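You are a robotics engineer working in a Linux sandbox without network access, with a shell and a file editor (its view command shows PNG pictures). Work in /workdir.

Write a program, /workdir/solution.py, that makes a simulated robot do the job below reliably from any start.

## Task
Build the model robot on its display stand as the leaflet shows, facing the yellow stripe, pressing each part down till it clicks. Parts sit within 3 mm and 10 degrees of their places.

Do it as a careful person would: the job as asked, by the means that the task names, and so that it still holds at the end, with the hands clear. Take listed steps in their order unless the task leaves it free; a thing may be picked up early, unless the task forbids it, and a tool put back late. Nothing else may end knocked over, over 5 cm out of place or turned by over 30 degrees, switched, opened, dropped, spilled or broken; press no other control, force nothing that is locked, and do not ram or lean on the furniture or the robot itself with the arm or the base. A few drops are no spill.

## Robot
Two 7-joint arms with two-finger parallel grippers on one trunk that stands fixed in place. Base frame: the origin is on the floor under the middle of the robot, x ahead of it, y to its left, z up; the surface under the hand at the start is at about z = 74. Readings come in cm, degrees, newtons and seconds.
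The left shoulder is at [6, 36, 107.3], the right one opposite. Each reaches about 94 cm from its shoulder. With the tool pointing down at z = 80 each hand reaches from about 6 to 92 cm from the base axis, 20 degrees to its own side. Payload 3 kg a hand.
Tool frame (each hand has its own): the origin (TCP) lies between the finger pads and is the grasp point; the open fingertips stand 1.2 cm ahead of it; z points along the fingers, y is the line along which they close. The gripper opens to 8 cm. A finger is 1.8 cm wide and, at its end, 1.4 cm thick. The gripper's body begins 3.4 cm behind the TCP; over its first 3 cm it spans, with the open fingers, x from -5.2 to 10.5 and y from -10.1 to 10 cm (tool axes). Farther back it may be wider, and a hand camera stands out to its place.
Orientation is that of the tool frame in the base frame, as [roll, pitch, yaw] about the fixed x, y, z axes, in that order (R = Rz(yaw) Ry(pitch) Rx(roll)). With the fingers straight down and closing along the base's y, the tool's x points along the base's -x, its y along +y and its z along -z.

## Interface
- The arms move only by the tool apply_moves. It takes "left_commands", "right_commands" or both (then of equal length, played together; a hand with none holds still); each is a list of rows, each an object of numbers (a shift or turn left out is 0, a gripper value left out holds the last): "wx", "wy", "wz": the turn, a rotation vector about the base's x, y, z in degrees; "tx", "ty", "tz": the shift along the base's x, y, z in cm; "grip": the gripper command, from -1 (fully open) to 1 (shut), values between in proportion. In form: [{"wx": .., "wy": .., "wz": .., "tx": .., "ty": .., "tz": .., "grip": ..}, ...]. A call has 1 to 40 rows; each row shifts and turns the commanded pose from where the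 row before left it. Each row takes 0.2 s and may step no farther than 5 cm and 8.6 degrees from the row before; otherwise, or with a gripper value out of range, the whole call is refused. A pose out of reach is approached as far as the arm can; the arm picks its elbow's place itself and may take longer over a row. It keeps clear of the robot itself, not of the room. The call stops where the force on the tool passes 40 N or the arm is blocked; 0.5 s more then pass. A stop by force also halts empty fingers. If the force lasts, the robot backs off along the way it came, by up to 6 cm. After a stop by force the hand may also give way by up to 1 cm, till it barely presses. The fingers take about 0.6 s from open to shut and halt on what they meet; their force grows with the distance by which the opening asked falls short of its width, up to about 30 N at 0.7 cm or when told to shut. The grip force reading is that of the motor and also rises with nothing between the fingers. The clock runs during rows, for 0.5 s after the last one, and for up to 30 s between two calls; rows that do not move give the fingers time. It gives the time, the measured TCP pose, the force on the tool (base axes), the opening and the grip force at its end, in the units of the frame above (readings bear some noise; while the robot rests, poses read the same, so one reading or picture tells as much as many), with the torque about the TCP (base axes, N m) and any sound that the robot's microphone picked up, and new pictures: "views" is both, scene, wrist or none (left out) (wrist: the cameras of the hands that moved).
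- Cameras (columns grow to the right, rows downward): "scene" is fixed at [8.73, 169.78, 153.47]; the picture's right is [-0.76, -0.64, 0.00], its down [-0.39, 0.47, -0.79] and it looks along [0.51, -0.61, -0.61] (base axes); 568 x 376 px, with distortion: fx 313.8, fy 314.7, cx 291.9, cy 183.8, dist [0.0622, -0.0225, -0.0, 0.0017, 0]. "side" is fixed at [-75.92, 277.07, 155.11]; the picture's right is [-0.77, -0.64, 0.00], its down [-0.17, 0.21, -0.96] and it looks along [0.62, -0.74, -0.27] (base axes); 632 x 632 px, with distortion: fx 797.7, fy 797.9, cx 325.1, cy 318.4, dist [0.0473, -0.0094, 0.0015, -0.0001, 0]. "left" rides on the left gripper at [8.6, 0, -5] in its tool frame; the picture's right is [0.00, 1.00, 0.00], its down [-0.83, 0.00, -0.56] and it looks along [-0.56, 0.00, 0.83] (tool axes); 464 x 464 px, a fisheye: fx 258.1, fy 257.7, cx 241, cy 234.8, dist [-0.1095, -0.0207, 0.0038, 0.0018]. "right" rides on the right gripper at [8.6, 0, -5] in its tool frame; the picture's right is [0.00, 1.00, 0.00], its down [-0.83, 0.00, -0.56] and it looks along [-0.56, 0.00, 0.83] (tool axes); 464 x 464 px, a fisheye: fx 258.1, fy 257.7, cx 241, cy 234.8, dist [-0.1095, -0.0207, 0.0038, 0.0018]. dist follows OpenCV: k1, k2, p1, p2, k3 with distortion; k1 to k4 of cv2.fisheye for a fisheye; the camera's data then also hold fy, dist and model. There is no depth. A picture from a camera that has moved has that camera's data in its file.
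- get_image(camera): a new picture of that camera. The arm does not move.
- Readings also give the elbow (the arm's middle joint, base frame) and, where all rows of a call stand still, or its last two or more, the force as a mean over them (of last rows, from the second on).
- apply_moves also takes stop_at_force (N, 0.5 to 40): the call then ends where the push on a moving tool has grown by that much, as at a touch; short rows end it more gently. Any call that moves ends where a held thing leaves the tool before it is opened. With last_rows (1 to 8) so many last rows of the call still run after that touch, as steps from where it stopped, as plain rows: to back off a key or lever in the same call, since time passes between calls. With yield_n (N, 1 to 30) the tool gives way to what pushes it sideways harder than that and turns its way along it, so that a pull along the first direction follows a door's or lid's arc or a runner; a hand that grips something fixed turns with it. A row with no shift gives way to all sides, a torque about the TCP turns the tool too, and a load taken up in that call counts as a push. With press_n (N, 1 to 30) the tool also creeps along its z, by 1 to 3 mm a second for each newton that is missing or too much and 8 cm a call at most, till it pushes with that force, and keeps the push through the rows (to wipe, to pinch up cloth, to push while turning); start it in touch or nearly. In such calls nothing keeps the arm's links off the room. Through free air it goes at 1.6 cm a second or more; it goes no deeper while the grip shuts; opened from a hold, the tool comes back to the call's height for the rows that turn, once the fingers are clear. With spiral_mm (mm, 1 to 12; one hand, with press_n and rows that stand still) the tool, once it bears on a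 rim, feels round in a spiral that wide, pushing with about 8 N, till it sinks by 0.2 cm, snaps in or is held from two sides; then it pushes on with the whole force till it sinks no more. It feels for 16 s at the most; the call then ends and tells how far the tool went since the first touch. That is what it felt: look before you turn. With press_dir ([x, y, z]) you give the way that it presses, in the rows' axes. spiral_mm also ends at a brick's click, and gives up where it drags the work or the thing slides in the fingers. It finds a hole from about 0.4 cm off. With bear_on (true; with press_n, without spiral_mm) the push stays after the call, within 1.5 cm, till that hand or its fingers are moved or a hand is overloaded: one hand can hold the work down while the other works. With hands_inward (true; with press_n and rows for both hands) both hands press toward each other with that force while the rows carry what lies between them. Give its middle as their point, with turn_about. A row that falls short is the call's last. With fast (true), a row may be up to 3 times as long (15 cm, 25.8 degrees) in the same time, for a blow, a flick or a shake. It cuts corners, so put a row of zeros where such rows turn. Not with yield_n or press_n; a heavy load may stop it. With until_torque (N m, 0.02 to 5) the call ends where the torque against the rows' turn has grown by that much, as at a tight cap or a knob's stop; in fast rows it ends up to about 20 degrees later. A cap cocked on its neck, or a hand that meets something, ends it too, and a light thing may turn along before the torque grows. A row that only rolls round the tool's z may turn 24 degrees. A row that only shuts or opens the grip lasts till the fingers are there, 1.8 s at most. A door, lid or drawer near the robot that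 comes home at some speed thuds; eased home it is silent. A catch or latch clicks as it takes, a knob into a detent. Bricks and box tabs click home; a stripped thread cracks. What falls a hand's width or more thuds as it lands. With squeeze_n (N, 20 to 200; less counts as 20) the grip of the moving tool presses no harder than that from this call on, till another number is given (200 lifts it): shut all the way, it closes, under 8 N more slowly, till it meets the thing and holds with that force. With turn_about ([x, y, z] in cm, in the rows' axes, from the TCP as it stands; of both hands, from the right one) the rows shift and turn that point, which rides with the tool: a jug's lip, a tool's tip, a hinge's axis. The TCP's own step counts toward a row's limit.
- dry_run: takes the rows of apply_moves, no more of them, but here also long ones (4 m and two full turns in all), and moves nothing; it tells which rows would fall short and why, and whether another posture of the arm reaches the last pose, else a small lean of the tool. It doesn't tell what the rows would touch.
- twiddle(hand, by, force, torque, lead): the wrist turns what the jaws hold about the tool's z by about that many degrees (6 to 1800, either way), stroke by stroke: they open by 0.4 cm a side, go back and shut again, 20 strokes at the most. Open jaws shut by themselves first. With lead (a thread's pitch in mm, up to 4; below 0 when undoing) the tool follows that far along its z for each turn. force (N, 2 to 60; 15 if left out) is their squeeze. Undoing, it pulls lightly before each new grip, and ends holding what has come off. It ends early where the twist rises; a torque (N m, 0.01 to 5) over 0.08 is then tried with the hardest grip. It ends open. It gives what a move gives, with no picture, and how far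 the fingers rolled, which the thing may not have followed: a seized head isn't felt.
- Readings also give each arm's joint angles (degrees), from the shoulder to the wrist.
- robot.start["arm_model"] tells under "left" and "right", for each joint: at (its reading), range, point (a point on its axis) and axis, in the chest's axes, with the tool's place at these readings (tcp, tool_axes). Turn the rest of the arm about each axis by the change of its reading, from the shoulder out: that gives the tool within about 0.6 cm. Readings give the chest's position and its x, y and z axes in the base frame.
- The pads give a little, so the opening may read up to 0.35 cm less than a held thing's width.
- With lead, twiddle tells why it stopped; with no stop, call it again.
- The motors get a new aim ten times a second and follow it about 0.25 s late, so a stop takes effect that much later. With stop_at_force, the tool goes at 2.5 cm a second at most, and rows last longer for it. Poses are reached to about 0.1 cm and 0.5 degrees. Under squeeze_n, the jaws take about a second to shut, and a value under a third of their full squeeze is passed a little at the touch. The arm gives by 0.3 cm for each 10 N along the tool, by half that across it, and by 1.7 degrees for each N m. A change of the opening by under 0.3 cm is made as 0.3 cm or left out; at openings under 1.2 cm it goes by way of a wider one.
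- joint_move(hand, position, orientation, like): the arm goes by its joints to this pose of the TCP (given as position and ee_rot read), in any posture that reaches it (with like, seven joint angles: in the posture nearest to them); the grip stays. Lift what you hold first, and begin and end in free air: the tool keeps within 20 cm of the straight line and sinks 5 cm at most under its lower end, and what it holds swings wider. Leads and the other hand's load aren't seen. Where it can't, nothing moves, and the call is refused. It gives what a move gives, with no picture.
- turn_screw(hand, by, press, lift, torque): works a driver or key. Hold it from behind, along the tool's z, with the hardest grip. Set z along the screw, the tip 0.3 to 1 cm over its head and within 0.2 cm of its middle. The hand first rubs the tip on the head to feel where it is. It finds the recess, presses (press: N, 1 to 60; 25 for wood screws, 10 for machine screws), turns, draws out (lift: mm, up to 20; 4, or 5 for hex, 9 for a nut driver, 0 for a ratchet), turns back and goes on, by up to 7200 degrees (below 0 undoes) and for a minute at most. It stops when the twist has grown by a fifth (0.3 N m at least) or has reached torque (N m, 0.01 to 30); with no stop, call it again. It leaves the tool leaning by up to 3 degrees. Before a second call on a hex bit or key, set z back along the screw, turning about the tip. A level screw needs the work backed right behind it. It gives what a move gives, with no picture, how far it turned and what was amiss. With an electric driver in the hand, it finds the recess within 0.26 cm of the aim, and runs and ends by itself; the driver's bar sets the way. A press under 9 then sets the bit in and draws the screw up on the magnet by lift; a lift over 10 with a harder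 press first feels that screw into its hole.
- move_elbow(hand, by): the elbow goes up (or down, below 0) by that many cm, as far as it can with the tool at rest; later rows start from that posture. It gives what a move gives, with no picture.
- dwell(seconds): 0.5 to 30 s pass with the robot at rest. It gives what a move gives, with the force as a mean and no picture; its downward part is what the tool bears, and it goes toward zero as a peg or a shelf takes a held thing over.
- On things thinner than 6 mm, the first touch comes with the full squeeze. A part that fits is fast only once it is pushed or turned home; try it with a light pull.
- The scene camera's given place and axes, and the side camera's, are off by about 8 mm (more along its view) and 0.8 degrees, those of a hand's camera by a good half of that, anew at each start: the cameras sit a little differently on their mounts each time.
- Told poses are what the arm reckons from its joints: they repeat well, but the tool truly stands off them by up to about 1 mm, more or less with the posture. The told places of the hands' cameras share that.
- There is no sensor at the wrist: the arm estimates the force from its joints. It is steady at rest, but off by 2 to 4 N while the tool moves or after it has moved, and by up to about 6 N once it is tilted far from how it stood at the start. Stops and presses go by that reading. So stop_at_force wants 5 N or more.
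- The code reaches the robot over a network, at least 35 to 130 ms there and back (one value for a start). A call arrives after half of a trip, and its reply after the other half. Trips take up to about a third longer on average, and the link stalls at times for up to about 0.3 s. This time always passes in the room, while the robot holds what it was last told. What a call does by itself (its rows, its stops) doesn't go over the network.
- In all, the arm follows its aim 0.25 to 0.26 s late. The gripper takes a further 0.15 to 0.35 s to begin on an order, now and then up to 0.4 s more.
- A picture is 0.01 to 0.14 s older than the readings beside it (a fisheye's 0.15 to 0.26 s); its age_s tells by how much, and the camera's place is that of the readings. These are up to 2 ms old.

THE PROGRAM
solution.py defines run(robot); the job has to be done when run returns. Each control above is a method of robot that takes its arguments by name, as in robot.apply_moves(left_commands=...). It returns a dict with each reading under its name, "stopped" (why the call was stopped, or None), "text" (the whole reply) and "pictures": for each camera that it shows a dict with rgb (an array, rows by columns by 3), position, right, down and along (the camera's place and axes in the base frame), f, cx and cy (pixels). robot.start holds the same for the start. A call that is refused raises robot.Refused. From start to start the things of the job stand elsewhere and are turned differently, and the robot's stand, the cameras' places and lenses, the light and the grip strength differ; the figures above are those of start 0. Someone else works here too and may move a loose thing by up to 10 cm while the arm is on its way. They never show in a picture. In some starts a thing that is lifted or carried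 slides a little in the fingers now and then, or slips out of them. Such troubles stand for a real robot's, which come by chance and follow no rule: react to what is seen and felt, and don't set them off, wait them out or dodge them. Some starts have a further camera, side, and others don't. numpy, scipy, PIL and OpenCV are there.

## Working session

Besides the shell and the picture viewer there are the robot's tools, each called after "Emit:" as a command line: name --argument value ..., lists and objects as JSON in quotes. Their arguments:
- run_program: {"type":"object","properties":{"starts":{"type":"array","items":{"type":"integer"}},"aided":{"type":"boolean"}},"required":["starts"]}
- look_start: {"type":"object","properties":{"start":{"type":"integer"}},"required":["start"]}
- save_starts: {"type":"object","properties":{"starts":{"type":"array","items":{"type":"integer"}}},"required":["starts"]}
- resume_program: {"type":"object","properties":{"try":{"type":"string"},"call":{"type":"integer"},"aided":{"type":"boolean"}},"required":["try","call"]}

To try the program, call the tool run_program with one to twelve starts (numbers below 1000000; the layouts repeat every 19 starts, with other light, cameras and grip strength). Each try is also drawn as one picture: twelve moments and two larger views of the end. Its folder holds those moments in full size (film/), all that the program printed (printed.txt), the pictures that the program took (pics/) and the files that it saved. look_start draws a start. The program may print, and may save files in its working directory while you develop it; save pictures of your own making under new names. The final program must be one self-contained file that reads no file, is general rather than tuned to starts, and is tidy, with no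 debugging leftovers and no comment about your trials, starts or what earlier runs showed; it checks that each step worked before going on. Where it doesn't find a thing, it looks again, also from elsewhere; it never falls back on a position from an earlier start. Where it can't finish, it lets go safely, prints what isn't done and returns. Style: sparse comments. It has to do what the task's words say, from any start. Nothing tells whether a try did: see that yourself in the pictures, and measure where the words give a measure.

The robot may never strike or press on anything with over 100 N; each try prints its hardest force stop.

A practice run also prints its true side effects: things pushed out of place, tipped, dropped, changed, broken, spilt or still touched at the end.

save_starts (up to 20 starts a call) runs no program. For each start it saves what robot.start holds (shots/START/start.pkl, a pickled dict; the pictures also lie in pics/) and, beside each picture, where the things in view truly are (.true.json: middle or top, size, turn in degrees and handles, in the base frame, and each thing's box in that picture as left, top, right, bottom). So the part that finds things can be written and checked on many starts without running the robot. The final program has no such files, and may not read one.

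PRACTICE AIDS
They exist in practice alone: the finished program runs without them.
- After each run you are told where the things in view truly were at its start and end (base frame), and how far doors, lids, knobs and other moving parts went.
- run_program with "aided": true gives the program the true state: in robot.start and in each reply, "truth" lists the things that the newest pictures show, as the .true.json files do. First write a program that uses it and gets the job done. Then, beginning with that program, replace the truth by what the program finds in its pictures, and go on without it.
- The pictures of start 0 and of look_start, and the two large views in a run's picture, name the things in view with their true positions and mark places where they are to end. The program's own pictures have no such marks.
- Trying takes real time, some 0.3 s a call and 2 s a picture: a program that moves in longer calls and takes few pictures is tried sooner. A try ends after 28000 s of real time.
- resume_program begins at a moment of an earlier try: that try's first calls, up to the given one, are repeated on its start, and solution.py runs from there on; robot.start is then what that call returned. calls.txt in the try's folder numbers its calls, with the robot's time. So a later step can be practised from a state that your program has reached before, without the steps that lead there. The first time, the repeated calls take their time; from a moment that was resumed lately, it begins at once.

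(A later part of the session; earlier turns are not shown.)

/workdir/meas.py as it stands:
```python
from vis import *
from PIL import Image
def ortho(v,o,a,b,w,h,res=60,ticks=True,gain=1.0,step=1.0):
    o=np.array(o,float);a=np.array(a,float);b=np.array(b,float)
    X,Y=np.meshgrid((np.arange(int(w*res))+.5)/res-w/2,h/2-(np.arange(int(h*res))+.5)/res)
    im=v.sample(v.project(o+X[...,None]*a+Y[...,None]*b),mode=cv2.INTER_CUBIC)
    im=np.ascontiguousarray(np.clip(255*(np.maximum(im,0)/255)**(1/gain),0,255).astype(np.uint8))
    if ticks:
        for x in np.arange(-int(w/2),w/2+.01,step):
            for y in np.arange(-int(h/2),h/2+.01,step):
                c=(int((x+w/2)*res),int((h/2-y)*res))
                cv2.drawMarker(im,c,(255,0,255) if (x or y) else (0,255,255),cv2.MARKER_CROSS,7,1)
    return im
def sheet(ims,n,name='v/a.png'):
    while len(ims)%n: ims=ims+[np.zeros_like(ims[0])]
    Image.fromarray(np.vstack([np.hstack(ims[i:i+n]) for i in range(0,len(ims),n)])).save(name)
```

```bash
cd /workdir && cat src/c_vision.py
```

```text
from b_shapes import *


# ---------------------------------------------------------------- pictures

# Colour class, then mean and spread of log(R / G), log(B / G) and log(G), each relative to the mat.
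PALETTE = np.array([
    (DARK, .26, -.23, -.5, .06, .06, .28), (GREY, .25, -.22, .05, .06, .06, .3), (WHITE, .32, -.34, .65, .06, .07, .3),
    (ORANGE, .76, -1., .15, .09, .2, .33), (RED, 1.15, -.31, -.3, .25, .1, .4), (GREEN, -.3, -.72, .15, .14, .12, .33),
    (YELLOW, .45, -1.25, .5, .07, .2, .28), (TEAL, -.45, -.32, .1, .2, .08, .4), (WOOD, .49, -.52, .35, .06, .09, .35),
    (BLUE, 0, 0, 0, .05, .05, .28), (BLUE, .03, -.06, .4, .05, .05, .25)])


def camera_pose(picture):
    u, _, v = np.linalg.svd(np.array([picture[k] for k in ('right', 'down', 'along')], float).T)
    return frame(u @ v, picture['position'])


def bluish(rgb):
    r, g, b = np.moveaxis(rgb, -1, 0)
    return (b > 1.3 * r) & (b > 1.08 * g) & (g > 1.1 * r) & (b > 25)


class View:
    """A hand camera's picture. odds holds, for each pixel, the share of each colour class."""

    def __init__(self, picture, screens=()):
        self.pose = self.told = camera_pose(picture)
        self.focal, self.centre = np.array([picture['f'], picture['fy']]), np.array([picture['cx'], picture['cy']])
        self.bend = np.r_[np.array(picture['dist'], float)[::-1], 1]
        self.rgb = picture['rgb'].astype(np.float32)
        self.screens = list(screens)
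        mat = self.rgb[bluish(self.rgb)]
        tone = np.log(cv2.GaussianBlur(self.rgb, (0, 0), .6) + 8)
        tone -= np.log((np.median(mat, 0) if len(mat) > 3000 else (55, 85, 120)) + np.float32(8))
        self.tone = np.stack([tone[..., 0] - tone[..., 1], tone[..., 2] - tone[..., 1], tone[..., 1]], -1)
        self.odds = np.zeros((BLUE + 1,) + self.rgb.shape[:2], np.float32)
        for colour, *numbers in PALETTE:
            mean, spread = np.float32(numbers).reshape(2, 3)
            self.odds[int(colour)] += (1 + (((self.tone - mean) / spread) ** 2).sum(-1) / 8) ** -5.5 / spread.prod()
        self.odds /= self.odds.sum(0) + .02

    @property
    def eye(self):
        return self.pose[:3, 3]

    def project(self, points, pose=None):
        pose = self.pose if pose is None else pose
        local = (points - pose[:3, 3]) @ pose[:3, :3]
        radial = norm(local[..., :2]) + 1e-9
        theta = np.arctan2(radial, local[..., 2])
        bent = theta * np.polyval(self.bend, np.minimum(theta ** 2, 2))
        return local[..., :2] * (bent / radial)[..., None] * self.focal + self.centre

    def inside(self, pixels):
        limit = np.array(self.rgb.shape[1::-1]) - 6
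        return (norm(pixels - self.centre) < .9 * self.focal[0]) & ((pixels > 5) & (pixels < limit)).all(-1)

    def sample(self, image, pixels, mode=cv2.INTER_LINEAR):
        flat = pixels.reshape(-1, 2).astype(np.float32)
        padded = np.vstack([flat, np.zeros((512 - len(flat) % 512, 2), np.float32)]).reshape(-1, 512, 2)
        values = cv2.remap(image, padded, None, mode).reshape((-1,) + image.shape[2:])
        return values[:len(flat)].reshape(pixels.shape[:-1] + image.shape[2:])

    def share(self, colours, pixels):
        """The odds of each pixel's own colour class."""
        height, width = self.rgb.shape[:2]
        stacked = np.clip(pixels, 0, (width - 1, height - 1)) + colours[..., None] * (0, height)
        return self.sample(self.odds.reshape(-1, width), stacked)

    def clear(self, points, bodies=()):
        """Which points are in the picture with no hand or given body, as (shape, pose), in front of them."""
        free = self.inside(self.project(points))
        for shape, T in [(s, self.pose @ local) for s, local in self.screens] + list(bodies):
            local = inv(T)
            eye = apply(local, self.eye)
            free[free] = shape.cast(eye, apply(local, points[free]) - eye)[0] > .995
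        return free


# ---------------------------------------------------------------- the mat's grid

def grid_samples():
    along_x = lattice(np.arange(-11, 12, 2), np.arange(-42, 43, 2), [0.])
    along_y = lattice(np.arange(-10, 11, 2), np.arange(-43, 44, 2), [0.])
    along = np.vstack([np.tile(X, (len(along_x), 1)), np.tile(Y, (len(along_y), 1))])
    points = np.vstack([along_x, along_y])
    return np.vstack([points - .4 * along, points + .4 * along]), np.vstack([along, along])


GRID, GRID_ALONG = grid_samples()


def grid_marks(view, mat, reach):
    """Points of the mat's lines, the pixels where the lines are seen near them, and the lines' normals."""
    points, along = apply(mat, GRID), GRID_ALONG @ mat[:3, :3].T
    across, pixels = np.cross(along, Z), view.project(points)
    tangent = (view.project(points + .01 * along) - pixels) * 100
    normal = unit(tangent[:, ::-1] * (1, -1))
    scale = (normal * (view.project(points + .01 * across) - pixels)).sum(1) * 100
    i = np.flatnonzero(view.inside(pixels) & (np.abs(scale) > 5) & (norm(tangent) > 4))
    steps, window, rank = np.arange(-reach - .3, reach + .301, .025), np.arange(25), np.arange(len(i))
    strip = (points[i, None, None] + across[i, None, None] * steps[:, None, None]
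             + along[i, None, None] * np.array([[-.25], [0], [.25]]))
    colour = view.sample(view.rgb, view.project(strip)).mean(2)
    light = ndimage.gaussian_filter1d(colour[..., 1], 2, axis=1)
    ridge = light[:, 12:-12] - np.maximum(light[:, :-24], light[:, 24:])
    j = ridge.argmax(1)
    before, after, height = colour[rank, j], colour[rank, j + 24], ridge[rank, j]
    bump = light[rank[:, None], j[:, None] + window]
    bump = bump - bump[:, :1] - (bump[:, -1:] - bump[:, :1]) * window / 24
    bump = np.maximum(bump - .35 * bump.max(1, keepdims=True), 0)
    offset = steps[j] + .025 * (bump * window).sum(1) / (bump.sum(1) + 1e-6)
    good = (bluish(before) & bluish(after) & (height > .12 * before[:, 1] + 2)
            & (np.abs(before - after)[:, 1] < .6 * height) & (j > 0) & (j < ridge.shape[1] - 1))
    i = i[good]
    return GRID[i], view.project(points[i] + across[i] * offset[good, None]), normal[i]


def misses(view, marks, T, pose=None):
    """Pixels by which the marked points of a body at T miss their lines."""
    return ((view.project(apply(T, marks[0]), pose) - marks[1]) * marks[2]).sum(1)


def pin(view, mat):
    """Corrects the camera's pose by the grid."""
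    start, stiffness = view.pose, np.repeat([60, 1e5], 3)
    for reach in (.45, .25):
        marks = grid_marks(view, mat, reach)
        if len(marks[0]) > 30:
            view.pose = view.pose @ twist(solve(lambda x: misses(view, marks, mat, view.pose @ twist(x)), 6, .5,
                                                stiffness, pull=lambda x: untwist(inv(start) @ view.pose @ twist(x))))


# ---------------------------------------------------------------- fitting shapes

def edge_marks(view, shape, T, reach, bodies=()):
    """Outline points of a shape, the pixels where edges of fitting colours lie near them, and weighted normals."""
    i, out, inner, outer = shape.outline(apply(inv(T), view.eye))
    points, out = apply(T, shape.points[i]), out @ T[:3, :3].T
    keep = (inner != outer) & view.clear(points + .12 * out, bodies) & view.clear(points - .12 * out, bodies)
    i, points, out, inner, outer = (a[keep] for a in (i, points, out, inner, outer))
    pixels = view.project(points)
    tangent = (view.project(points + .01 * shape.along[i] @ T[:3, :3].T) - pixels) * 100
    span, tangent = shape.length[i] * norm(tangent), unit(tangent)
    normal = tangent[:, ::-1] * (1, -1)
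    normal *= np.sign((normal * (view.project(points + .01 * out) - pixels)).sum(1))[:, None]
    steps, rank = np.arange(-reach - 3, reach + 3.01, .5), np.arange(len(i))
    strip = pixels[:, None] + normal[:, None] * steps[:, None]
    colour = view.sample(view.rgb, strip[:, :, None] + tangent[:, None, None] * [[-1], [0], [1]], cv2.INTER_CUBIC).mean(2)
    slope = 2 * norm(ndimage.gaussian_filter1d(colour, 1.2, axis=1, order=1))
    own = view.share(inner[:, None], strip) - (outer >= 0)[:, None] * view.share(outer[:, None], strip)
    drop = np.clip(ndimage.correlate1d(own, np.r_[[.25] * 4, [0] * 5, [-.25] * 4], axis=1), 0, 1)
    peak = (slope >= np.roll(slope, 1, 1)) & (slope >= np.roll(slope, -1, 1))
    merit = peak * slope / (slope + 8) * (drop + .12)
    j = (merit * np.exp(-.4 * (steps / reach) ** 2))[:, 6:-6].argmax(1) + 6
    a, b, c = (slope[rank, j + k] for k in (-1, 0, 1))
    offset = steps[j] + .5 * np.clip(.5 * (a - c) / np.minimum(a - 2 * b + c, -1e-6), -1, 1)
    weight = merit[rank, j] * span / 3
    return shape.points[i], pixels + normal * offset[:, None], normal * np.sqrt(weight)[:, None], span / 3


def fit(views, shape, T, reaches=(7, 5, 3, 2, 1.5), bodies=(), slack=(1, 1, 1, 20, 20, 20), axes=np.eye(4), anchor=None):
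    """Fits a shape's pose to pictures. slack is how far (cm, degrees) it may be off its anchor, in the given axes."""
    anchor = T if anchor is None else anchor
    pivot = placed(axes, apply(anchor, shape.middle))
    stiffness, back = (np.array(slack) * np.repeat([1, np.pi / 180], 3)) ** -2., inv(pivot)
    for reach in reaches:
        marks = [edge_marks(view, shape, T, reach, bodies) for view in views]

        def moved(x):
            return pivot @ twist(x) @ back @ T

        def residual(x):
            pose = moved(x)
            return np.concatenate([misses(view, m, pose) for view, m in zip(views, marks)])

        T = moved(solve(residual, 6, reach / 5, stiffness, 2, lambda x: untwist(back @ moved(x) @ inv(anchor) @ pivot)))
    return T


def likeness(views, shape, T, bodies=()):
    """How well the colours inside a shape's outline and the edges along it agree with it, and the area judged."""
    colour = area = edges = length = 1e-6
    for view in views:
        eye = apply(inv(T), view.eye)
        ticks = np.linspace(-1.05, 1.05, 44) * shape.radius
        spots = apply(placed(swing(Z, eye - shape.middle), shape.middle), lattice(ticks, ticks, [0.]))
        depth, which, _ = shape.cast(eye, spots - eye)
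        hit = np.isfinite(depth)
        points, colours = apply(T, eye + (spots - eye)[hit] * depth[hit, None]), shape.colours[which[hit]]
        free = view.clear(points, bodies)
        cell = (ticks[1] - ticks[0]) ** 2 / len(views)
        colour += np.log((view.share(colours[free], view.project(points[free])) + .03) / .2).sum() * cell
        area += free.sum() * cell
        marks = edge_marks(view, shape, T, 1.5, bodies)
        weight = norm(marks[2]) ** 2
        edges += (weight * np.exp(-misses(view, marks, T) ** 2 / (weight + 1e-9))).sum()
        length += marks[3].sum()
    return Likeness(colour / area, edges / length, area)


class Likeness(namedtuple('Likeness', 'colour edges area')):
    @property
    def quality(self):
        return self.colour / 3 + self.edges

    @property
    def score(self):
        return (self.quality - .2) * np.sqrt(self.area)


# ---------------------------------------------------------------- finding things on the desk

CELL, LEVEL, BARE = .3, .4, BLUE + 1


class Sweep:
    """Evidence for each colour at each place and height over a stretch of the desk, from several pictures."""

    def __init__(self, views, low, high, ground, bodies=(), cell=CELL):
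        self.ground, self.cell = ground, cell
        xs, ys = (np.arange(a - 10, b + 10, cell) for a, b in zip(low, high))
        self.places = lattice(xs, ys, [0.])
        self.places[:, 2] = ground(self.places)
        self.stride = len(ys)
        self.volume = np.zeros((BARE + 1, 20, len(self.places)), np.float32)
        count = np.full(self.volume.shape[1:], .05, np.float32)
        for view in views:
            i = np.flatnonzero(angle(view.eye - self.places, Z) < 58)
            i = i[view.clear(self.places[i] + Z, bodies)]
            weight = np.float32(unit(view.eye - self.places[i])[:, 2] ** 4)
            points = self.places[i] + np.arange(20)[:, None, None] * LEVEL * Z
            pixels = view.project(points)
            for colour in range(WOOD):
                evidence = np.log((view.sample(view.odds[colour], pixels) + .03) / .2)
                self.volume[colour][:, i] += weight * evidence
            count[:, i] += weight
            bare = view.sample(view.odds[WOOD] + view.odds[BLUE], pixels[0])
            self.volume[BARE, 0, i] = np.maximum(self.volume[BARE, 0, i], bare)
        self.volume[:WOOD] /= count
        self.volume[BARE] = self.volume[BARE] - 1
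        self.within = ((self.places[:, :2] >= low) & (self.places[:, :2] <= high)).all(1)

    def guesses(self, name, count):
        """The likeliest distinct poses of a part at rest."""
        shape, found = SHAPES[name], []
        flat, size = self.volume.ravel(), len(self.places)
        signs = self.volume[np.unique(shape.colours), 2:8].max((0, 1)).reshape(-1, self.stride) > .6
        cells = np.flatnonzero(self.within & ndimage.maximum_filter(signs, int(shape.radius / 2 / self.cell) * 2 + 1).ravel())
        for rest, (points, colours, weights) in templates(name) if len(cells) else ():
            for yaw in np.arange(0, 360, 15):
                spot = np.rint(apply(turn(Z, yaw), points) / (self.cell, self.cell, LEVEL)).astype(int)
                index = (colours * 20 + np.minimum(spot[:, 2], 19)) * size + spot[:, 0] * self.stride + spot[:, 1]
                rough = flat[index[::5] + cells[:, None]] @ weights[::5]
                best = cells[np.argsort(-rough)[:300]]
                scores = flat[index + best[:, None]] @ weights
                for _ in range(2):
                    k = scores.argmax()
                    found.append((scores[k], shift(self.places[best[k]]) @ turn(Z, yaw) @ rest))
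                    scores[norm(self.places[best] - self.places[best[k]]) < 3] = -np.inf
        chosen = []
        for score, T in sorted(found, key=lambda f: -f[0]):
            if score < 0 or len(chosen) == count:
                break
            if not any(alike(name, T, U, 1.5, 40) for U in chosen):
                chosen.append(T)
        return chosen


def alike(name, A, B, distance, degrees):
    """Whether two poses of a part are near the same, its symmetry aside."""
    turned = np.degrees(norm(untwist(inv(A) @ B @ symmetries(name))[:, 3:])).min()
    return turned < degrees and apart(A, B, SHAPES[name].middle)[0] < distance


@lru_cache(None)
def templates(name):
    """For each way a part can rest: its top's points with their colours, and a ring of bare desk round it."""
    found = []
    for rest in rests(name):
        shape = SHAPES[name]
        step = shape.radius / 11
        ticks = np.arange(-14, 15) * step
        above = lattice(ticks, ticks, [20.])
        depth, which, _ = shape.cast(apply(inv(rest), above), np.tile(-rest[2, :3], (len(above), 1)))
        top = np.isfinite(depth)
        ring = np.abs(ndimage.distance_transform_edt(~top.reshape(29, 29)).ravel() - 2) < .5
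        above[:, 2] = np.where(top, 20 - depth, 0)
        keep = top | ring
        found.append((rest, (above[keep], np.where(top, shape.colours[which], BARE)[keep],
                             np.full(keep.sum(), step ** 2, np.float32))))
    return found


def candidates(views, sweep, name, count, bodies=()):
    """Fitted poses of a part at rest, as (likeness, pose), the best first."""
    shape, found = SHAPES[name], []
    for T in sweep.guesses(name, count):
        middle = apply(T, shape.middle)
        seeing = [view for view in views if view.clear(middle[None])[0] and angle(view.eye - middle, Z) < 60]
        seeing = sorted(seeing, key=lambda view: norm(view.eye - middle))[:3]
        if seeing:
            coarse = 200 / norm(seeing[0].eye - middle)
            T = fit(seeing, shape, T, (coarse * .8, coarse * .6, coarse * .4, 3, 2, 1.5), bodies, (1, 1, .3, 8, 8, 20))
            found.append((likeness(seeing, shape, T, bodies), T))
    return sorted(found, key=lambda f: -f[0].score)


# ---------------------------------------------------------------- calibration

MAT_TOP, MAT_THICKNESS = 74.8, .8


def spot_stand(view, low, high):
    sweep = Sweep([view], low, high, lambda points: MAT_TOP, cell=.6)
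    found = candidates([view], sweep, 'stand', 2)
    return found[0] if found and found[0][0].quality > .45 else None


def calibrate_by_stand(views, stands):
    """The camera's place on its mount and the stand's pose, from the stand as each view sees it."""
    corners = SHAPES['stand'].corners
    seen = [view.project(apply(T, corners)) for view, T in zip(views, stands)]
    start = placed(turn(Z, heading(stands[0])), [*np.mean(stands, 0)[:2, 3], MAT_TOP + 1.4])

    def residual(x):
        points = apply(start @ twist(np.r_[x[6:9], 0, 0, x[9]]), corners)
        return np.concatenate([(view.project(points, view.told @ twist(x[:6])) - pixels).ravel()
                               for view, pixels in zip(views, seen)])

    x = solve(residual, 10, 4, np.array([5, 5, 2, 1e5, 1e5, 1e5, 0, 0, 100, 0]), 8)
    return twist(x[:6]), start @ twist(np.r_[x[6:9], 0, 0, x[9]])


def desk_map(views, places, colours):
    """The mean odds of some colours at places on the desk."""
    total = count = 1e-6
    for view in views:
        weight = view.clear(places) * unit(view.eye - places)[:, 2] ** 4
        total = total + weight * view.sample(view.odds[list(colours)].sum(0), view.project(places))
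        count = count + weight
    return total / count * (count > .02)


def find_mat(views, stand):
    xs, ys = np.arange(-32, 28, .2), np.arange(-64, 64, .2)
    places = lattice(xs, ys, [-1.4]) + stand[:3, 3]
    blue = ndimage.binary_opening((desk_map(views, places, [BLUE]) > .5).reshape(len(xs), -1), iterations=2)
    labels, count = ndimage.label(ndimage.binary_closing(blue, iterations=3))
    points = places[labels.ravel() == np.bincount(labels.ravel(), minlength=2)[1:].argmax() + 1]
    if len(points) < 10000:
        raise Trouble('the mat is not in view')
    centre, size, degrees = cv2.minAreaRect(np.float32(points[:, :2]))
    return placed(turn(Z, (degrees + 45) % 90 - 45), [*centre, stand[2, 3] - 1.4])


def calibrate_by_grid(views, fix, mat):
    """Refines the camera's place on its mount, and the mat's pose as this arm tells it."""
    for reach, stiffness in ((.7, 300), (.5, 30), (.3, 1), (.3, 1)):
        for view in views:
            view.pose = view.told @ fix
        marks = [grid_marks(view, mat, reach) for view in views]

        def residual(x):
            return np.concatenate([misses(view, m, mat @ twist(x[6:]), view.pose @ twist(x[:6]))
                                   for view, m in zip(views, marks)])

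        x = solve(residual, 12, 1 + 3 * reach, np.array([1, 1, 1, 1e3, 1e3, 1e3, 0, 0, 10, 1e5, 1e5, 0]) * stiffness)
        fix, mat = fix @ twist(x[:6]), mat @ twist(x[6:])
    return fix, mat
```

```bash
cd /workdir && cat src/d_arm.py
```

```text
from c_vision import *


# ---------------------------------------------------------------- arms

class Chain:
    """Kinematics of one arm, for many poses at once."""

    def __init__(self, model, chest):
        self.axes = unit(np.array(model['axis'], float))
        self.points = np.array(model['point']) + chest
        self.at = np.radians(model['at'])
        self.low, self.high = np.radians(model['range']).T
        self.tool = frame(np.array(model['tool_axes']).T, np.array(model['tcp']) + chest)
        self.cross = [np.cross(np.eye(3), a) for a in self.axes]

    def forward(self, q):
        R, p = np.tile(np.eye(3), (len(q), 1, 1)), np.zeros((len(q), 3))
        axes, points = [], []
        for j, K in enumerate(self.cross):
            axes.append(R @ self.axes[j])
            points.append(R @ self.points[j] + p)
            a = (q[:, j] - self.at[j])[:, None, None]
            R = R @ (np.eye(3) + np.sin(a) * K + (1 - np.cos(a)) * K @ K)
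            p = points[-1] - R @ self.points[j]
        return frame(R, p) @ self.tool, np.stack(axes, 1), np.stack(points, 1)

    def inverse(self, goals):
        """Elbow-up joint angles (degrees), and the degrees left to the nearest limit."""
        q = np.tile(np.radians([0., 25, 0, 105, 0, 50, 0]), (len(goals), 1))
        out = goals[:, :3, 3] - 20 * goals[:, :3, 2] - self.points[0]
        q[:, 0] = np.arctan2(out[:, 1], out[:, 0]) * self.axes[0, 2]
        for step in range(24):
            T, axes, points = self.forward(q)
            if step < 4:
                x = goals[:, :3, 0]
                q[:, 6] += np.arctan2((np.cross(T[:, :3, 0], x) * axes[:, 6]).sum(1), (T[:, :3, 0] * x).sum(1))
                T, axes, points = self.forward(q)
            spin = Rotation.from_matrix(goals[:, :3, :3] @ T[:, :3, :3].transpose(0, 2, 1)).as_rotvec()
            error = np.hstack([goals[:, :3, 3] - T[:, :3, 3], 25 * spin])
            J = np.concatenate([np.cross(axes, T[:, None, :3, 3] - points), 25 * axes], 2)
            drift = np.zeros_like(q)
            if step < 18:
                drift[:, 2] = -.4 * q[:, 2]
                drift[:, 5] = np.maximum(.25 - q[:, 5], 0)
            wanted = error - (drift[:, None] @ J)[:, 0]
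            damped = J.transpose(0, 2, 1) @ J + (20 if step < 8 else 1) * np.eye(6)
            dq = drift + (J @ np.linalg.solve(damped, wanted[..., None]))[..., 0]
            q += dq / np.maximum(1, np.abs(dq).max(1, keepdims=True) / .5)
            q[:, :6] = np.clip(q[:, :6], self.low[:6], self.high[:6])
        middle = (self.low[6] + self.high[6]) / 2
        q[:, 6] = (q[:, 6] - middle + np.pi) % (2 * np.pi) - np.pi + middle
        room = np.degrees(np.minimum(q - self.low, self.high - q))
        room[:, 3] = np.minimum(room[:, 3], np.degrees(q[:, 3]) - 32)
        return np.degrees(q), np.where(norm(error) < .3, room.min(1), -1.)


# ---------------------------------------------------------------- collisions

Boxes = namedtuple('Boxes', 'pose half')


def boxes(bounds, T=np.eye(4)):
    """Boxes from rows of x0, x1, y0, y1, z0, z1 in the frame or frames T."""
    bounds = np.asarray(bounds, float)
    low, high = bounds[..., 0::2], bounds[..., 1::2]
    pose = T[..., None, :, :] @ shift((low + high) / 2)
    return Boxes(pose, np.broadcast_to((high - low) / 2, pose.shape[:-2] + (3,)))


def joined(*sets):
    return Boxes(np.concatenate([s.pose for s in sets], -3), np.concatenate([s.half for s in sets], -2))


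def gaps(A, B, cap=3.):
    """For each row of the boxes A, the least gap to the boxes B (one set, or one for each row)."""
    def hull(S):
        reach = (np.abs(S.pose[..., :3, :3]) @ S.half[..., None])[..., 0]
        return S.pose[..., :3, 3].astype(np.float32), reach.astype(np.float32)

    (a, ra), (b, rb) = hull(A), hull(B)
    near = True
    for k in range(3):
        near = near & (np.abs(a[:, :, None, k] - b[..., None, :, k]) < ra[:, :, None, k] + rb[..., None, :, k] + cap)
    least = np.full(len(a), cap)
    pairs = np.argwhere(near)
    for first in range(0, len(pairs), 20000):
        n, i, j = pairs[first:first + 20000].T
        j = (n, j) if b.ndim == 3 else j
        T = inv(A.pose[n, i]) @ B.pose[j]
        own, other = np.broadcast_to(np.eye(3), (len(n), 3, 3)), T[:, :3, :3].transpose(0, 2, 1)
        edges = unit(np.cross(own[:, :, None], other[:, None]).reshape(-1, 9, 3) + 1e-7)
        axes = np.concatenate([own, other, edges], 1)
        gap = (np.abs(axes @ T[:, :3, 3:]) - np.abs(axes) @ A.half[n, i][..., None]
               - np.abs(axes @ T[:, :3, :3]) @ B.half[j][..., None])
        np.minimum.at(least, n, gap.max((1, 2)))
    return least


FINGER = np.array([(-.9, .9, 0, 1.45, -.6, 1.2), (-1, 1, 0, 2, -1.4, -.6), (-1.05, 1.05, 0, 2.55, -3.4, -1.4)])
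PALM = np.array([(-3.2, 3.2, -6, 6, -11.5, -3.4), (-2.6, 2.6, -10.2, 10.2, -10.5, -3.4),
                 (-5.3, -3, -1.7, 1.7, -8.4, -4.8), (7.4, 11.1, -1.7, 1.7, -8.6, -4.6),
                 (3, 8.5, -1.2, 1.2, -10, -6.5), (-4.5, 4.5, -4.5, 4.5, -26, -11.5), (-3.5, 3.5, -9, 9, -15.5, -11.5)])
FINGER_SHAPE, PALM_SHAPE = (Shape([block(DARK, *bounds) for bounds in part], 20) for part in (FINGER, PALM))


def screens(T, width):
    """A gripper as shapes that hide things from a camera."""
    return [(PALM_SHAPE, T)] + [(FINGER_SHAPE, T @ turn(Z, side) @ shift(width / 2 * Y)) for side in (0, 180)]


def gripper(T, width, slack=0.):
    """The boxes of a gripper whose fingers sweep from width to width + slack."""
    half = np.broadcast_to(width, T.shape[:-2])[..., None, None] / 2
    one = FINGER + half * [0, 0, 1, 1, 0, 0] + np.array([0, 0, 0, slack / 2, 0, 0])
    two = one[..., [0, 1, 3, 2, 4, 5]] * [1, 1, -1, -1, 1, 1]
    return joined(boxes(np.concatenate([one, two], -2), T), boxes(PALM, T))


def links(chain, q):
    """The boxes of wrist and forearm."""
    _, axes, points = chain.forward(np.radians(q))
    parts = []
    for along, bounds in ((unit(points[:, 6] - points[:, 5]), (-5.5, 13.5, -5.5, 5.5, -5.5, 5.5)),
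                          (-axes[:, 4] * np.sign(((points[:, 5] - points[:, 3]) * axes[:, 4]).sum(1))[:, None],
                           (-5.5, 40, -6, 6, -12.5, 12.5))):
        R = np.stack([along, np.cross(axes[:, 5], along), axes[:, 5]], 2)
        parts.append(boxes([bounds], frame(R, points[:, 5])))
    return joined(*parts)


# ---------------------------------------------------------------- motion

DOWN = frame(np.diag([-1., 1, -1]))
STILL = [{}, {}]


def route(A, B, vias=(), extra=0., step=2.5):
    """Poses from A to B through vias (x, y, z, share of the turn done); the tool rolls by extra degrees more."""
    tilt = swing(A[:3, 2], B[:3, 2])
    roll = heading(inv(tilt @ A) @ B) + extra
    tilt = untwist(tilt)[3:]
    knots, samples = np.array([(*A[:3, 3], 0), *vias, (*B[:3, 3], 1)]), []
    for a, b in zip(knots, knots[1:]):
        if norm(b - a) > 1e-6 or not vias:
            count = max(norm(b[:3] - a[:3]) / step, (b[3] - a[3]) * (np.degrees(norm(tilt)) + abs(roll)) / 8)
            samples += [*np.linspace(a, b, int(count) + 2)[1:], b]
    samples = np.array(samples or knots)
    share = samples[:, 3]
    poses = frame(Rotation.from_rotvec(share[:, None] * tilt).as_matrix()) @ A @ turn(Z, share * roll)
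    return placed(poses, samples[:, :3])


def detours(a, b, side):
    """Sets of vias from a to b, the shortest first."""
    found = {}
    for height, aside, share in itertools.product((0, 83, 88, 93, 99, 104), ((0, 0), (-12, 0), (0, 14), (-12, 14)),
                                                  (.5, 0, 1)):
        up, over = np.maximum(a, (-999, -999, height)), np.maximum(b, (-999, -999, height))
        middle = (up + over) / 2 + (aside[0], aside[1] * side, 0)
        vias = ((*up, 0), (*middle, share), (*over, 1))
        found[vias] = norm(np.diff([a, up, middle, over, b], axis=0)).sum() + 8 * abs(share - .5)
    return [()] + sorted(found, key=found.get)


def rows(start, poses):
    before = np.concatenate([start[None], poses[:-1]])
    spin = Rotation.from_matrix(poses[:, :3, :3] @ before[:, :3, :3].transpose(0, 2, 1)).as_rotvec(degrees=True)
    steps = np.hstack([poses[:, :3, 3] - before[:, :3, 3], spin])
    return [dict(zip(('tx', 'ty', 'tz', 'wx', 'wy', 'wz'), map(float, step))) for step in steps]


Load = namedtuple('Load', 'name pose')


class Rig:
    """The two hands with their cameras. offset takes a hand's told poses to true ones."""

    def __init__(self, robot):
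        self.robot, self.state, self.heard = robot, robot.start, ''
        chest = np.array(self.state['chest position'])
        self.chain = {hand: Chain(self.state['arm_model'][hand], chest) for hand in HANDS}
        self.mount = {hand: inv(self.told(hand)) @ camera_pose(self.state['pictures'][hand]) for hand in HANDS}
        self.fix = {hand: np.eye(4) for hand in HANDS}
        self.offset = {hand: np.eye(4) for hand in HANDS}
        self.load = dict.fromkeys(HANDS)

    def told(self, hand):
        R = Rotation.from_euler('xyz', self.state[hand + '_ee_rot'], degrees=True).as_matrix()
        return frame(R, self.state[hand + '_position'])

    def tool(self, hand):
        return self.offset[hand] @ self.told(hand)

    def width(self, hand):
        return self.state[hand + '_gripper_width']

    def joints(self, hand):
        return np.array(self.state[hand + '_joint angles'])

    def send(self, hand, steps, **options):
        for first in range(0, len(steps), 40):
            self.state = self.robot.apply_moves(**{hand + '_commands': steps[first:first + 40]}, **options)
            self.heard += ' '.join(line for line in self.state['text'].splitlines() if line.startswith('heard'))
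            if self.state['stopped']:
                break

    def grip(self, hand, width):
        self.send(hand, [{'grip': float(1 - min(width, 8) / 4)}])
        return self.width(hand)

    def line(self, hand, goal, step=2., **options):
        """Moves straight to the goal; tells whether the tool got there."""
        start = self.tool(hand)
        self.send(hand, rows(start, route(start, goal, step=step)) + STILL, **options)
        distance, degrees = apart(self.tool(hand), goal)
        return distance < .4 and degrees < 2

    def settle(self, hand, goal, point=np.zeros(3), within=.04):
        """Takes out what is left of a move, as judged at a point of the tool."""
        for _ in range(5):
            distance, degrees = apart(self.tool(hand), goal, point)
            if distance < within and degrees < .6:
                break
            start = self.tool(hand)
            self.send(hand, rows(start, (start @ twist(.7 * untwist(inv(start) @ goal)))[None]) + STILL)

    def body(self, hand, poses, q):
        parts = [gripper(poses, self.width(hand)), links(self.chain[hand], q)]
        if self.load[hand]:
            parts.append(boxes(SHAPES[self.load[hand].name].bounds, poses @ self.load[hand].pose))
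        return joined(*parts)

    def standing(self, hand):
        return Boxes(*(a[0] for a in self.body(hand, self.tool(hand)[None], self.joints(hand)[None])))

    def rolls(self, hand, start, goal):
        """The extra rolls with which the last joint stays within its range."""
        chain, found = self.chain[hand], []
        for extra in (0, -360, 360):
            poses = np.concatenate([start[None], route(start, goal, extra=extra, step=8)])
            last = np.unwrap(np.r_[self.joints(hand)[6], chain.inverse(poses)[0][:, 6]], period=360)[-1]
            if chain.low[6] < np.radians(last) < chain.high[6]:
                found.append(extra)
        return found

    def find_way(self, hand, goal, obstacles):
        start, chain = self.tool(hand), self.chain[hand]
        obstacles, refusals = joined(obstacles, self.standing(OTHER[hand])), 0
        for extra, vias in itertools.product(self.rolls(hand, start, goal),
                                             detours(start[:3, 3], goal[:3, 3], SIDE[hand])):
            poses = np.concatenate([start[None], route(start, goal, vias, extra)])
            q, room = chain.inverse(poses)
            if room[2:].min(initial=room[-1]) < 0:
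                continue
            gap = gaps(self.body(hand, poses, q), obstacles, 2.)
            gone = np.r_[0, np.cumsum(norm(np.diff(poses[:, :3, 3], axis=0)))]
            if (gap < np.minimum(np.minimum(gap[0] + gone / 5, gap[-1] + (gone[-1] - gone) / 5), 1.8) - .1).any():
                continue
            sparse = poses[np.unique(np.linspace(1, len(poses) - 1, 40).astype(int))]
            try:
                if 'short' not in self.robot.dry_run(**{hand + '_commands': rows(start, sparse)})['text']:
                    return poses
            except self.robot.Refused:
                continue
            refusals += 1
            if refusals == 5:
                break
        return None

    def travel(self, hand, goal, obstacles):
        poses = self.find_way(hand, goal, obstacles)
        if poses is None:
            raise NoWay(f'the {hand} hand finds no free way')
        self.send(hand, rows(poses[0], poses[1:]) + STILL)
        distance, degrees = apart(self.tool(hand), goal)
        if self.state['stopped'] or distance > 1 or degrees > 4:
            raise Trouble(f'the {hand} hand did not arrive')

    def stances(self, hand, target, distance, slants, obstacles):
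        """Free tool poses from which the hand's camera has the target well in view, with their costs."""
        yaw, pitch, around, slant = lattice(np.arange(-180, 180, 20), (-15, 0, 15, 30), np.arange(0, 360, 30),
                                            slants).T
        sight = (turn(Z, around) @ turn(Y, -slant))[:, :3, :3] @ -Z
        poses = turn(Z, yaw) @ turn(Y, -pitch) @ DOWN
        poses[:, :3, 3] = target - distance * sight - poses[:, :3, :3] @ self.mount[hand][:3, 3]
        aside = angle((poses @ self.mount[hand])[:, :3, :3] @ (0, -.2, 1), sight)
        keep = aside < 24
        poses, sight, cost = poses[keep], sight[keep], (aside[keep] / 20) ** 2 + np.abs(pitch[keep]) / 30
        q, room = self.chain[hand].inverse(poses)
        free = gaps(self.body(hand, poses, q), joined(obstacles, self.standing(OTHER[hand]))) > 2
        across = unit(np.cross(sight, Z))
        rays = boxes([(-.5, .5, -.5, .5, -distance, -min(distance - 1, 9))],
                     frame(np.stack([across, np.cross(sight, across), sight], 2), target))
        cost += 4 * (gaps(rays, obstacles, .1) < 0) + np.maximum(30 - room, 0) / 15
        cost += np.abs(q - self.joints(hand)).sum(1) / 150
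        keep = free & (room > 10)
        return poses[keep], sight[keep], cost[keep]

    def take(self, hand, poses, cost, obstacles):
        """Goes to the cheapest of the poses that it finds a way to."""
        for i in np.argsort(cost)[:6]:
            try:
                return self.travel(hand, poses[i], obstacles)
            except NoWay:
                pass
        raise NoWay(f'the {hand} hand finds no place to look from')
```

```bash
cd /workdir && cat dev_survey.py dv.py d5.py d3.py build.py; ls runs/011_start19 runs/011_start19/pics | head -30
```

```text
import pickle,time
def run(robot):
    rig=Rig(robot); log=[]; truth={t['name']:t for t in robot.start['truth']}
    def snap(h,tag):
        r=robot.get_image(camera=h)
        for t in r['truth']: truth[t['name']]=t
        log.append(dict(tag=tag,hand=h,pic=r['pictures'][h],truth=r['truth'],told=rig.told(h),width=rig.width(h),q=rig.joints(h)))
    for h in HANDS: log.append(dict(tag='start',hand=h,pic=robot.start['pictures'][h],truth=robot.start['truth'],told=rig.told(h),width=8,q=rig.joints(h)))
    for h in HANDS:
        if 'display stand' not in truth: snap(h,'extra')
    if 'display stand' not in truth:
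        rig.line('right',shift([60,-15,103])@DOWN); snap('right','extra')
    S=np.array(truth['display stand']['centre']); M=S-[3.5,0,1]
    room=joined(boxes([(-15,60,-90,90,-10,0),(-14,14,-44,44,0,5),(-15,15,50,90,0,12),(14,40,-90,90,0,8)],shift(M)),
        boxes([(0,2,-22,22,0,34)],shift(M+[13.8,-23,-.8])@turn(Y,36)))
    park={h:shift([50,SIDE[h]*45,102])@DOWN for h in HANDS}
    rig.travel('right',park['right'],room)
    for h in HANDS:
        used=[]
        for k in range(4):
            poses,sight,cost=rig.stances(h,S,19,(15,30,45),room)
            for U in used:
                cost+=np.maximum(70-np.degrees(norm(untwist(inv(U)@poses)[:,3:])),0)/12+np.maximum(25-angle(U[:3,2],poses[:,:3,2]),0)/20
            rig.take(h,poses,cost,room); used.append(rig.tool(h)); snap(h,'stand')
        for y in (8,22,36):
            P=shift(M+[-7,SIDE[h]*y,27])@turn(Z,np.repeat([0,-SIDE[h]*25],3))@turn(Y,np.tile([0,-12,-24],2))@DOWN@shift(-rig.mount[h][:3,3])
            room_=rig.chain[h].inverse(P)[1]
            rig.take(h,P,np.arange(6)%3+np.arange(6)//3*.5+10*(room_<12),room); snap(h,'survey')
        names=[n for n,t in truth.items() if any(k in n for k in('trimmed','guard','robot ','beacon')) and 'leaflet' not in n and (t['centre'][1]-M[1])*SIDE[h]>0]
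        for n in sorted(names,key=lambda n:abs(truth[n]['centre'][1]-M[1])):
            seen=[]
            for k in range(2):
                poses,sight,cost=rig.stances(h,np.array(truth[n]['centre']),17,(25,40),room)
                for s in seen: cost+=np.maximum(55-angle(s,sight),0)/8
                try: rig.take(h,poses,cost,room)
                except Trouble as e: print('TROUBLE',n,e); continue
                seen.append(np.array(truth[n]['centre'])-(rig.tool(h)@rig.mount[h])[:3,3]); snap(h,n)
        rig.travel(h,park[h],room)
    pickle.dump(log,open('log.pkl','wb'))
import sys,pickle,time,glob; sys.path.insert(0,'src')
from d_arm import *
from meas import sheet
np.set_printoptions(precision=2,suppress=True,linewidth=170)
NAME={'green trimmed leg':'green leg','red trimmed leg':'red leg','green trimmed arm':'green arm','red trimmed arm':'red arm','green shoulder guard':'green guard','red shoulder guard':'red guard','robot waist':'waist','robot chest':'chest','robot backpack':'backpack','robot head':'head','yellow beacon':'beacon','robot shield':'shield','robot mallet':'mallet','display stand':'stand'}
RUNS=['011_start19','011_start21','010_start22','011_start23','011_start24','011_start25','011_start26','011_start27']
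PAINT=np.uint8([(20,20,20),(128,128,128),(255,255,255),(255,140,0),(220,0,0),(0,180,0),(255,255,0),(0,220,220),(140,90,50),(40,70,160)])
def draw(v,items,size=10,px=400,gain=1.2,centre=None,lines=True):
    c=apply(items[0][1],items[0][0].middle) if centre is None else np.array(centre); o=v.eye; d=unit(c-o)
    u=np.cross(d,Z)
    if norm(u)<.3: u=-v.pose[:3,0]; u=u-d*(u@d)
    u=unit(u); w=np.cross(u,d)
    a,b=np.meshgrid((np.arange(px)+.5)/px-.5,.5-(np.arange(px)+.5)/px)
    im=v.sample(v.rgb,v.project(c+size*(a[...,None]*u+b[...,None]*w)),cv2.INTER_CUBIC)
    im=np.ascontiguousarray(np.clip(255*(np.maximum(im,0)/255)**(1/gain),0,255).astype(np.uint8))
    for sh,T in items if lines else ():
        i=sh.outline(apply(inv(T),o))[0]
        for k in i:
            P=apply(T,sh.points[k]+np.outer([-.25,.25],sh.along[k])*sh.length[k])
            Q=o+(P-o)*((c-o)@d/np.maximum((P-o)@d,.1))[:,None]-c
            q=np.c_[(Q@u/size+.5)*px,(.5-Q@w/size)*px]
            cv2.line(im,tuple(map(int,np.round(q[0]*16-8))),tuple(map(int,np.round(q[1]*16-8))),(255,0,255),1,cv2.LINE_AA,4)
    return im
def mkview(l):
    mount=inv(l['told'])@camera_pose(l['pic'])
    return View(l['pic'],screens(inv(mount),l['width']))
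def loadcal(run):
    L,mat=pickle.load(open(f'runs/{run}/cal3.pkl','rb'))
    for l in L:
        l['v']=mkview(l); l['v'].pose=l['T']; l['tr']={NAME.get(t['name'],t['name']):t for t in l['truth']}
    return L,mat
from dv import *
def cal(run):
    L=pickle.load(open(f'runs/{run}/log.pkl','rb')); t0=time.time()
    for l in L: l['v']=mkview(l)
    tr={t['name']:t for l in L for t in l['truth']}
    f=[spot_stand(l['v'],(45,-30),(95,30)) for l in L if l['tag']=='start']
    print(run,'start',[(round(x[0].quality,2),x[1][:3,3],round(heading(x[1]))) if x else None for x in f],tr['display stand']['centre'],round(time.time()-t0,1))
    S=max([x for x in f if x],key=lambda x:x[0].quality)[1]
    fix={}; st={}
    for h in HANDS:
        V=[l['v'] for l in L if l['hand']==h and l['tag']=='stand']
        f=[spot_stand(v,S[:2,3]-4,S[:2,3]+4) for v in V]
        fix[h],st[h]=calibrate_by_stand([v for v,x in zip(V,f) if x],[x[1] for x in f if x])
        print('  ',h,[round(x[0].quality,2) if x else None for x in f],untwist(fix[h])*[1,1,1,57.3,57.3,57.3],st[h][:3,3],round(heading(st[h]),2))
    for l in L: l['v'].pose=l['v'].told@fix[l['hand']]
    mat=find_mat([l['v'] for l in L if l['tag']=='survey'],st['left']); print('   mat',mat[:3,3],round(heading(mat),2))
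    mats={}
    for h in HANDS:
        V=[l['v'] for l in L if l['hand']==h and l['tag'] in('stand','survey')]
        fix[h],mats[h]=calibrate_by_grid(V,fix[h],mat)
        print('  ',h,untwist(fix[h])*[1,1,1,57.3,57.3,57.3],untwist(mats[h])*[1,1,1,57.3,57.3,57.3])
    mat=shift(np.array(tr['display stand']['centre'])*[1,1,0]+[-3.5,0,74.8])
    err=[]
    for l in L:
        h=l['hand']; v=l['v']; v.pose=T0=mat@inv(mats[h])@v.told@fix[h]; pin(v,mat); l['T']=v.pose; del l['v']
        D=v.pose@inv(T0); l['fix']=fix[h]
        if l['tag'] not in('start','extra'): err.append(np.r_[apply(D,l['told'][:3,3])-l['told'][:3,3],untwist(D)[3:]*57.3])
    print('   pin rms',np.sqrt(np.mean(np.square(err),0)),'max',np.abs(err).max(0),round(time.time()-t0,1))
    pickle.dump((L,mat),open(f'runs/{run}/cal3.pkl','wb'))
for r in sys.argv[1:] or RUNS: cal(r)
from dv import *
import cal2
P=pickle.load(open('poses9.pkl','rb')); L=cal2.load('004_start9')
def rays(v,uv):
    a=(uv-v.centre)/v.focal; td=norm(a)+1e-9; th=np.linspace(0,1.4,400)
    th=np.interp(td,th*np.polyval(v.bend,th*th),th)
    return np.concatenate([a*(np.sin(th)/td)[...,None],np.cos(th)[...,None]],-1)@v.pose[:3,:3].T
def labels(v,items):
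    uv=lattice(np.arange(464.),np.arange(464.))[:,::-1]; D=rays(v,uv); best=np.full(len(uv),np.inf); lab=np.full(len(uv),-1)
    for sh,T in items:
        c=apply(T,sh.middle)-v.eye; i=np.flatnonzero((D@c>0)&(norm(np.cross(D,c))<sh.radius)); I=inv(T)
        d,w,_=sh.cast(apply(I,v.eye),D[i]@I[:3,:3].T); ok=d<best[i]; best[i[ok]]=d[ok]; lab[i[ok]]=sh.colours[w[ok]]
    G=v.eye+D*((74.8-v.eye[2])/np.minimum(D[:,2],-1e-3))[:,None]
    return lab.reshape(464,464),G.reshape(464,464,3),uv.reshape(464,464,2)
if __name__=='__main__':
  data={k:[] for k in range(10)}
  for l in L:
    if l['tag'] not in P: continue
    v=View(l['pic'],np.eye(4)); v.pose=l['T']; T=P[l['tag']]; T=T if isinstance(T,np.ndarray) else T[1]
    lab,G,uv=labels(v,[(SHAPES[NAME[l['tag']]],T)])
    ok=v.inside(uv)&(uv[...,1]<300)
    G=G-[63.5,0,0]
    lab[(lab<0)&(np.abs(G[...,0])<11)&(np.abs(G[...,1])<43)&bluish(v.rgb)]=BLUE
    lab[(lab<0)&(np.abs(G[...,0])<14)&(np.abs(G[...,0])>13)&(np.abs(G[...,1])<50)]=WOOD
    for k in range(10):
        m=cv2.erode((lab==k).astype(np.uint8),np.ones((5,5)))>0; t=v.tone[m&ok]
        data[k].append(t[np.random.permutation(len(t))[:500]])
  for k in data:
    t=np.vstack(data[k]); print(k,len(t),np.percentile(t,[5,25,50,75,95],axis=0).T.ravel())
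import re,sys,glob
files=sys.argv[1:] or sorted(glob.glob('src/[a-z]_*.py'))
out='\n\n'.join(re.sub(r'^from [a-z]_\w+ import \*\n+','',open(f).read(),flags=re.M) for f in files)
open('solution.py','w').write(out); print(len(out.splitlines()),'lines')
runs/011_start19:
cal3.pkl
calls.txt
film
film.png
log.pkl
pics
printed.txt
solution.py

runs/011_start19/pics:
000_left.json
000_left.png
000_right.json
000_right.png
000_scene.json
000_scene.png
000_side.json
000_side.png
006_left.json
006_left.png
009_left.json
009_left.png
013_left.json
013_left.png
016_left.json
016_left.png
020_left.json
020_left.png
023_left.json
```

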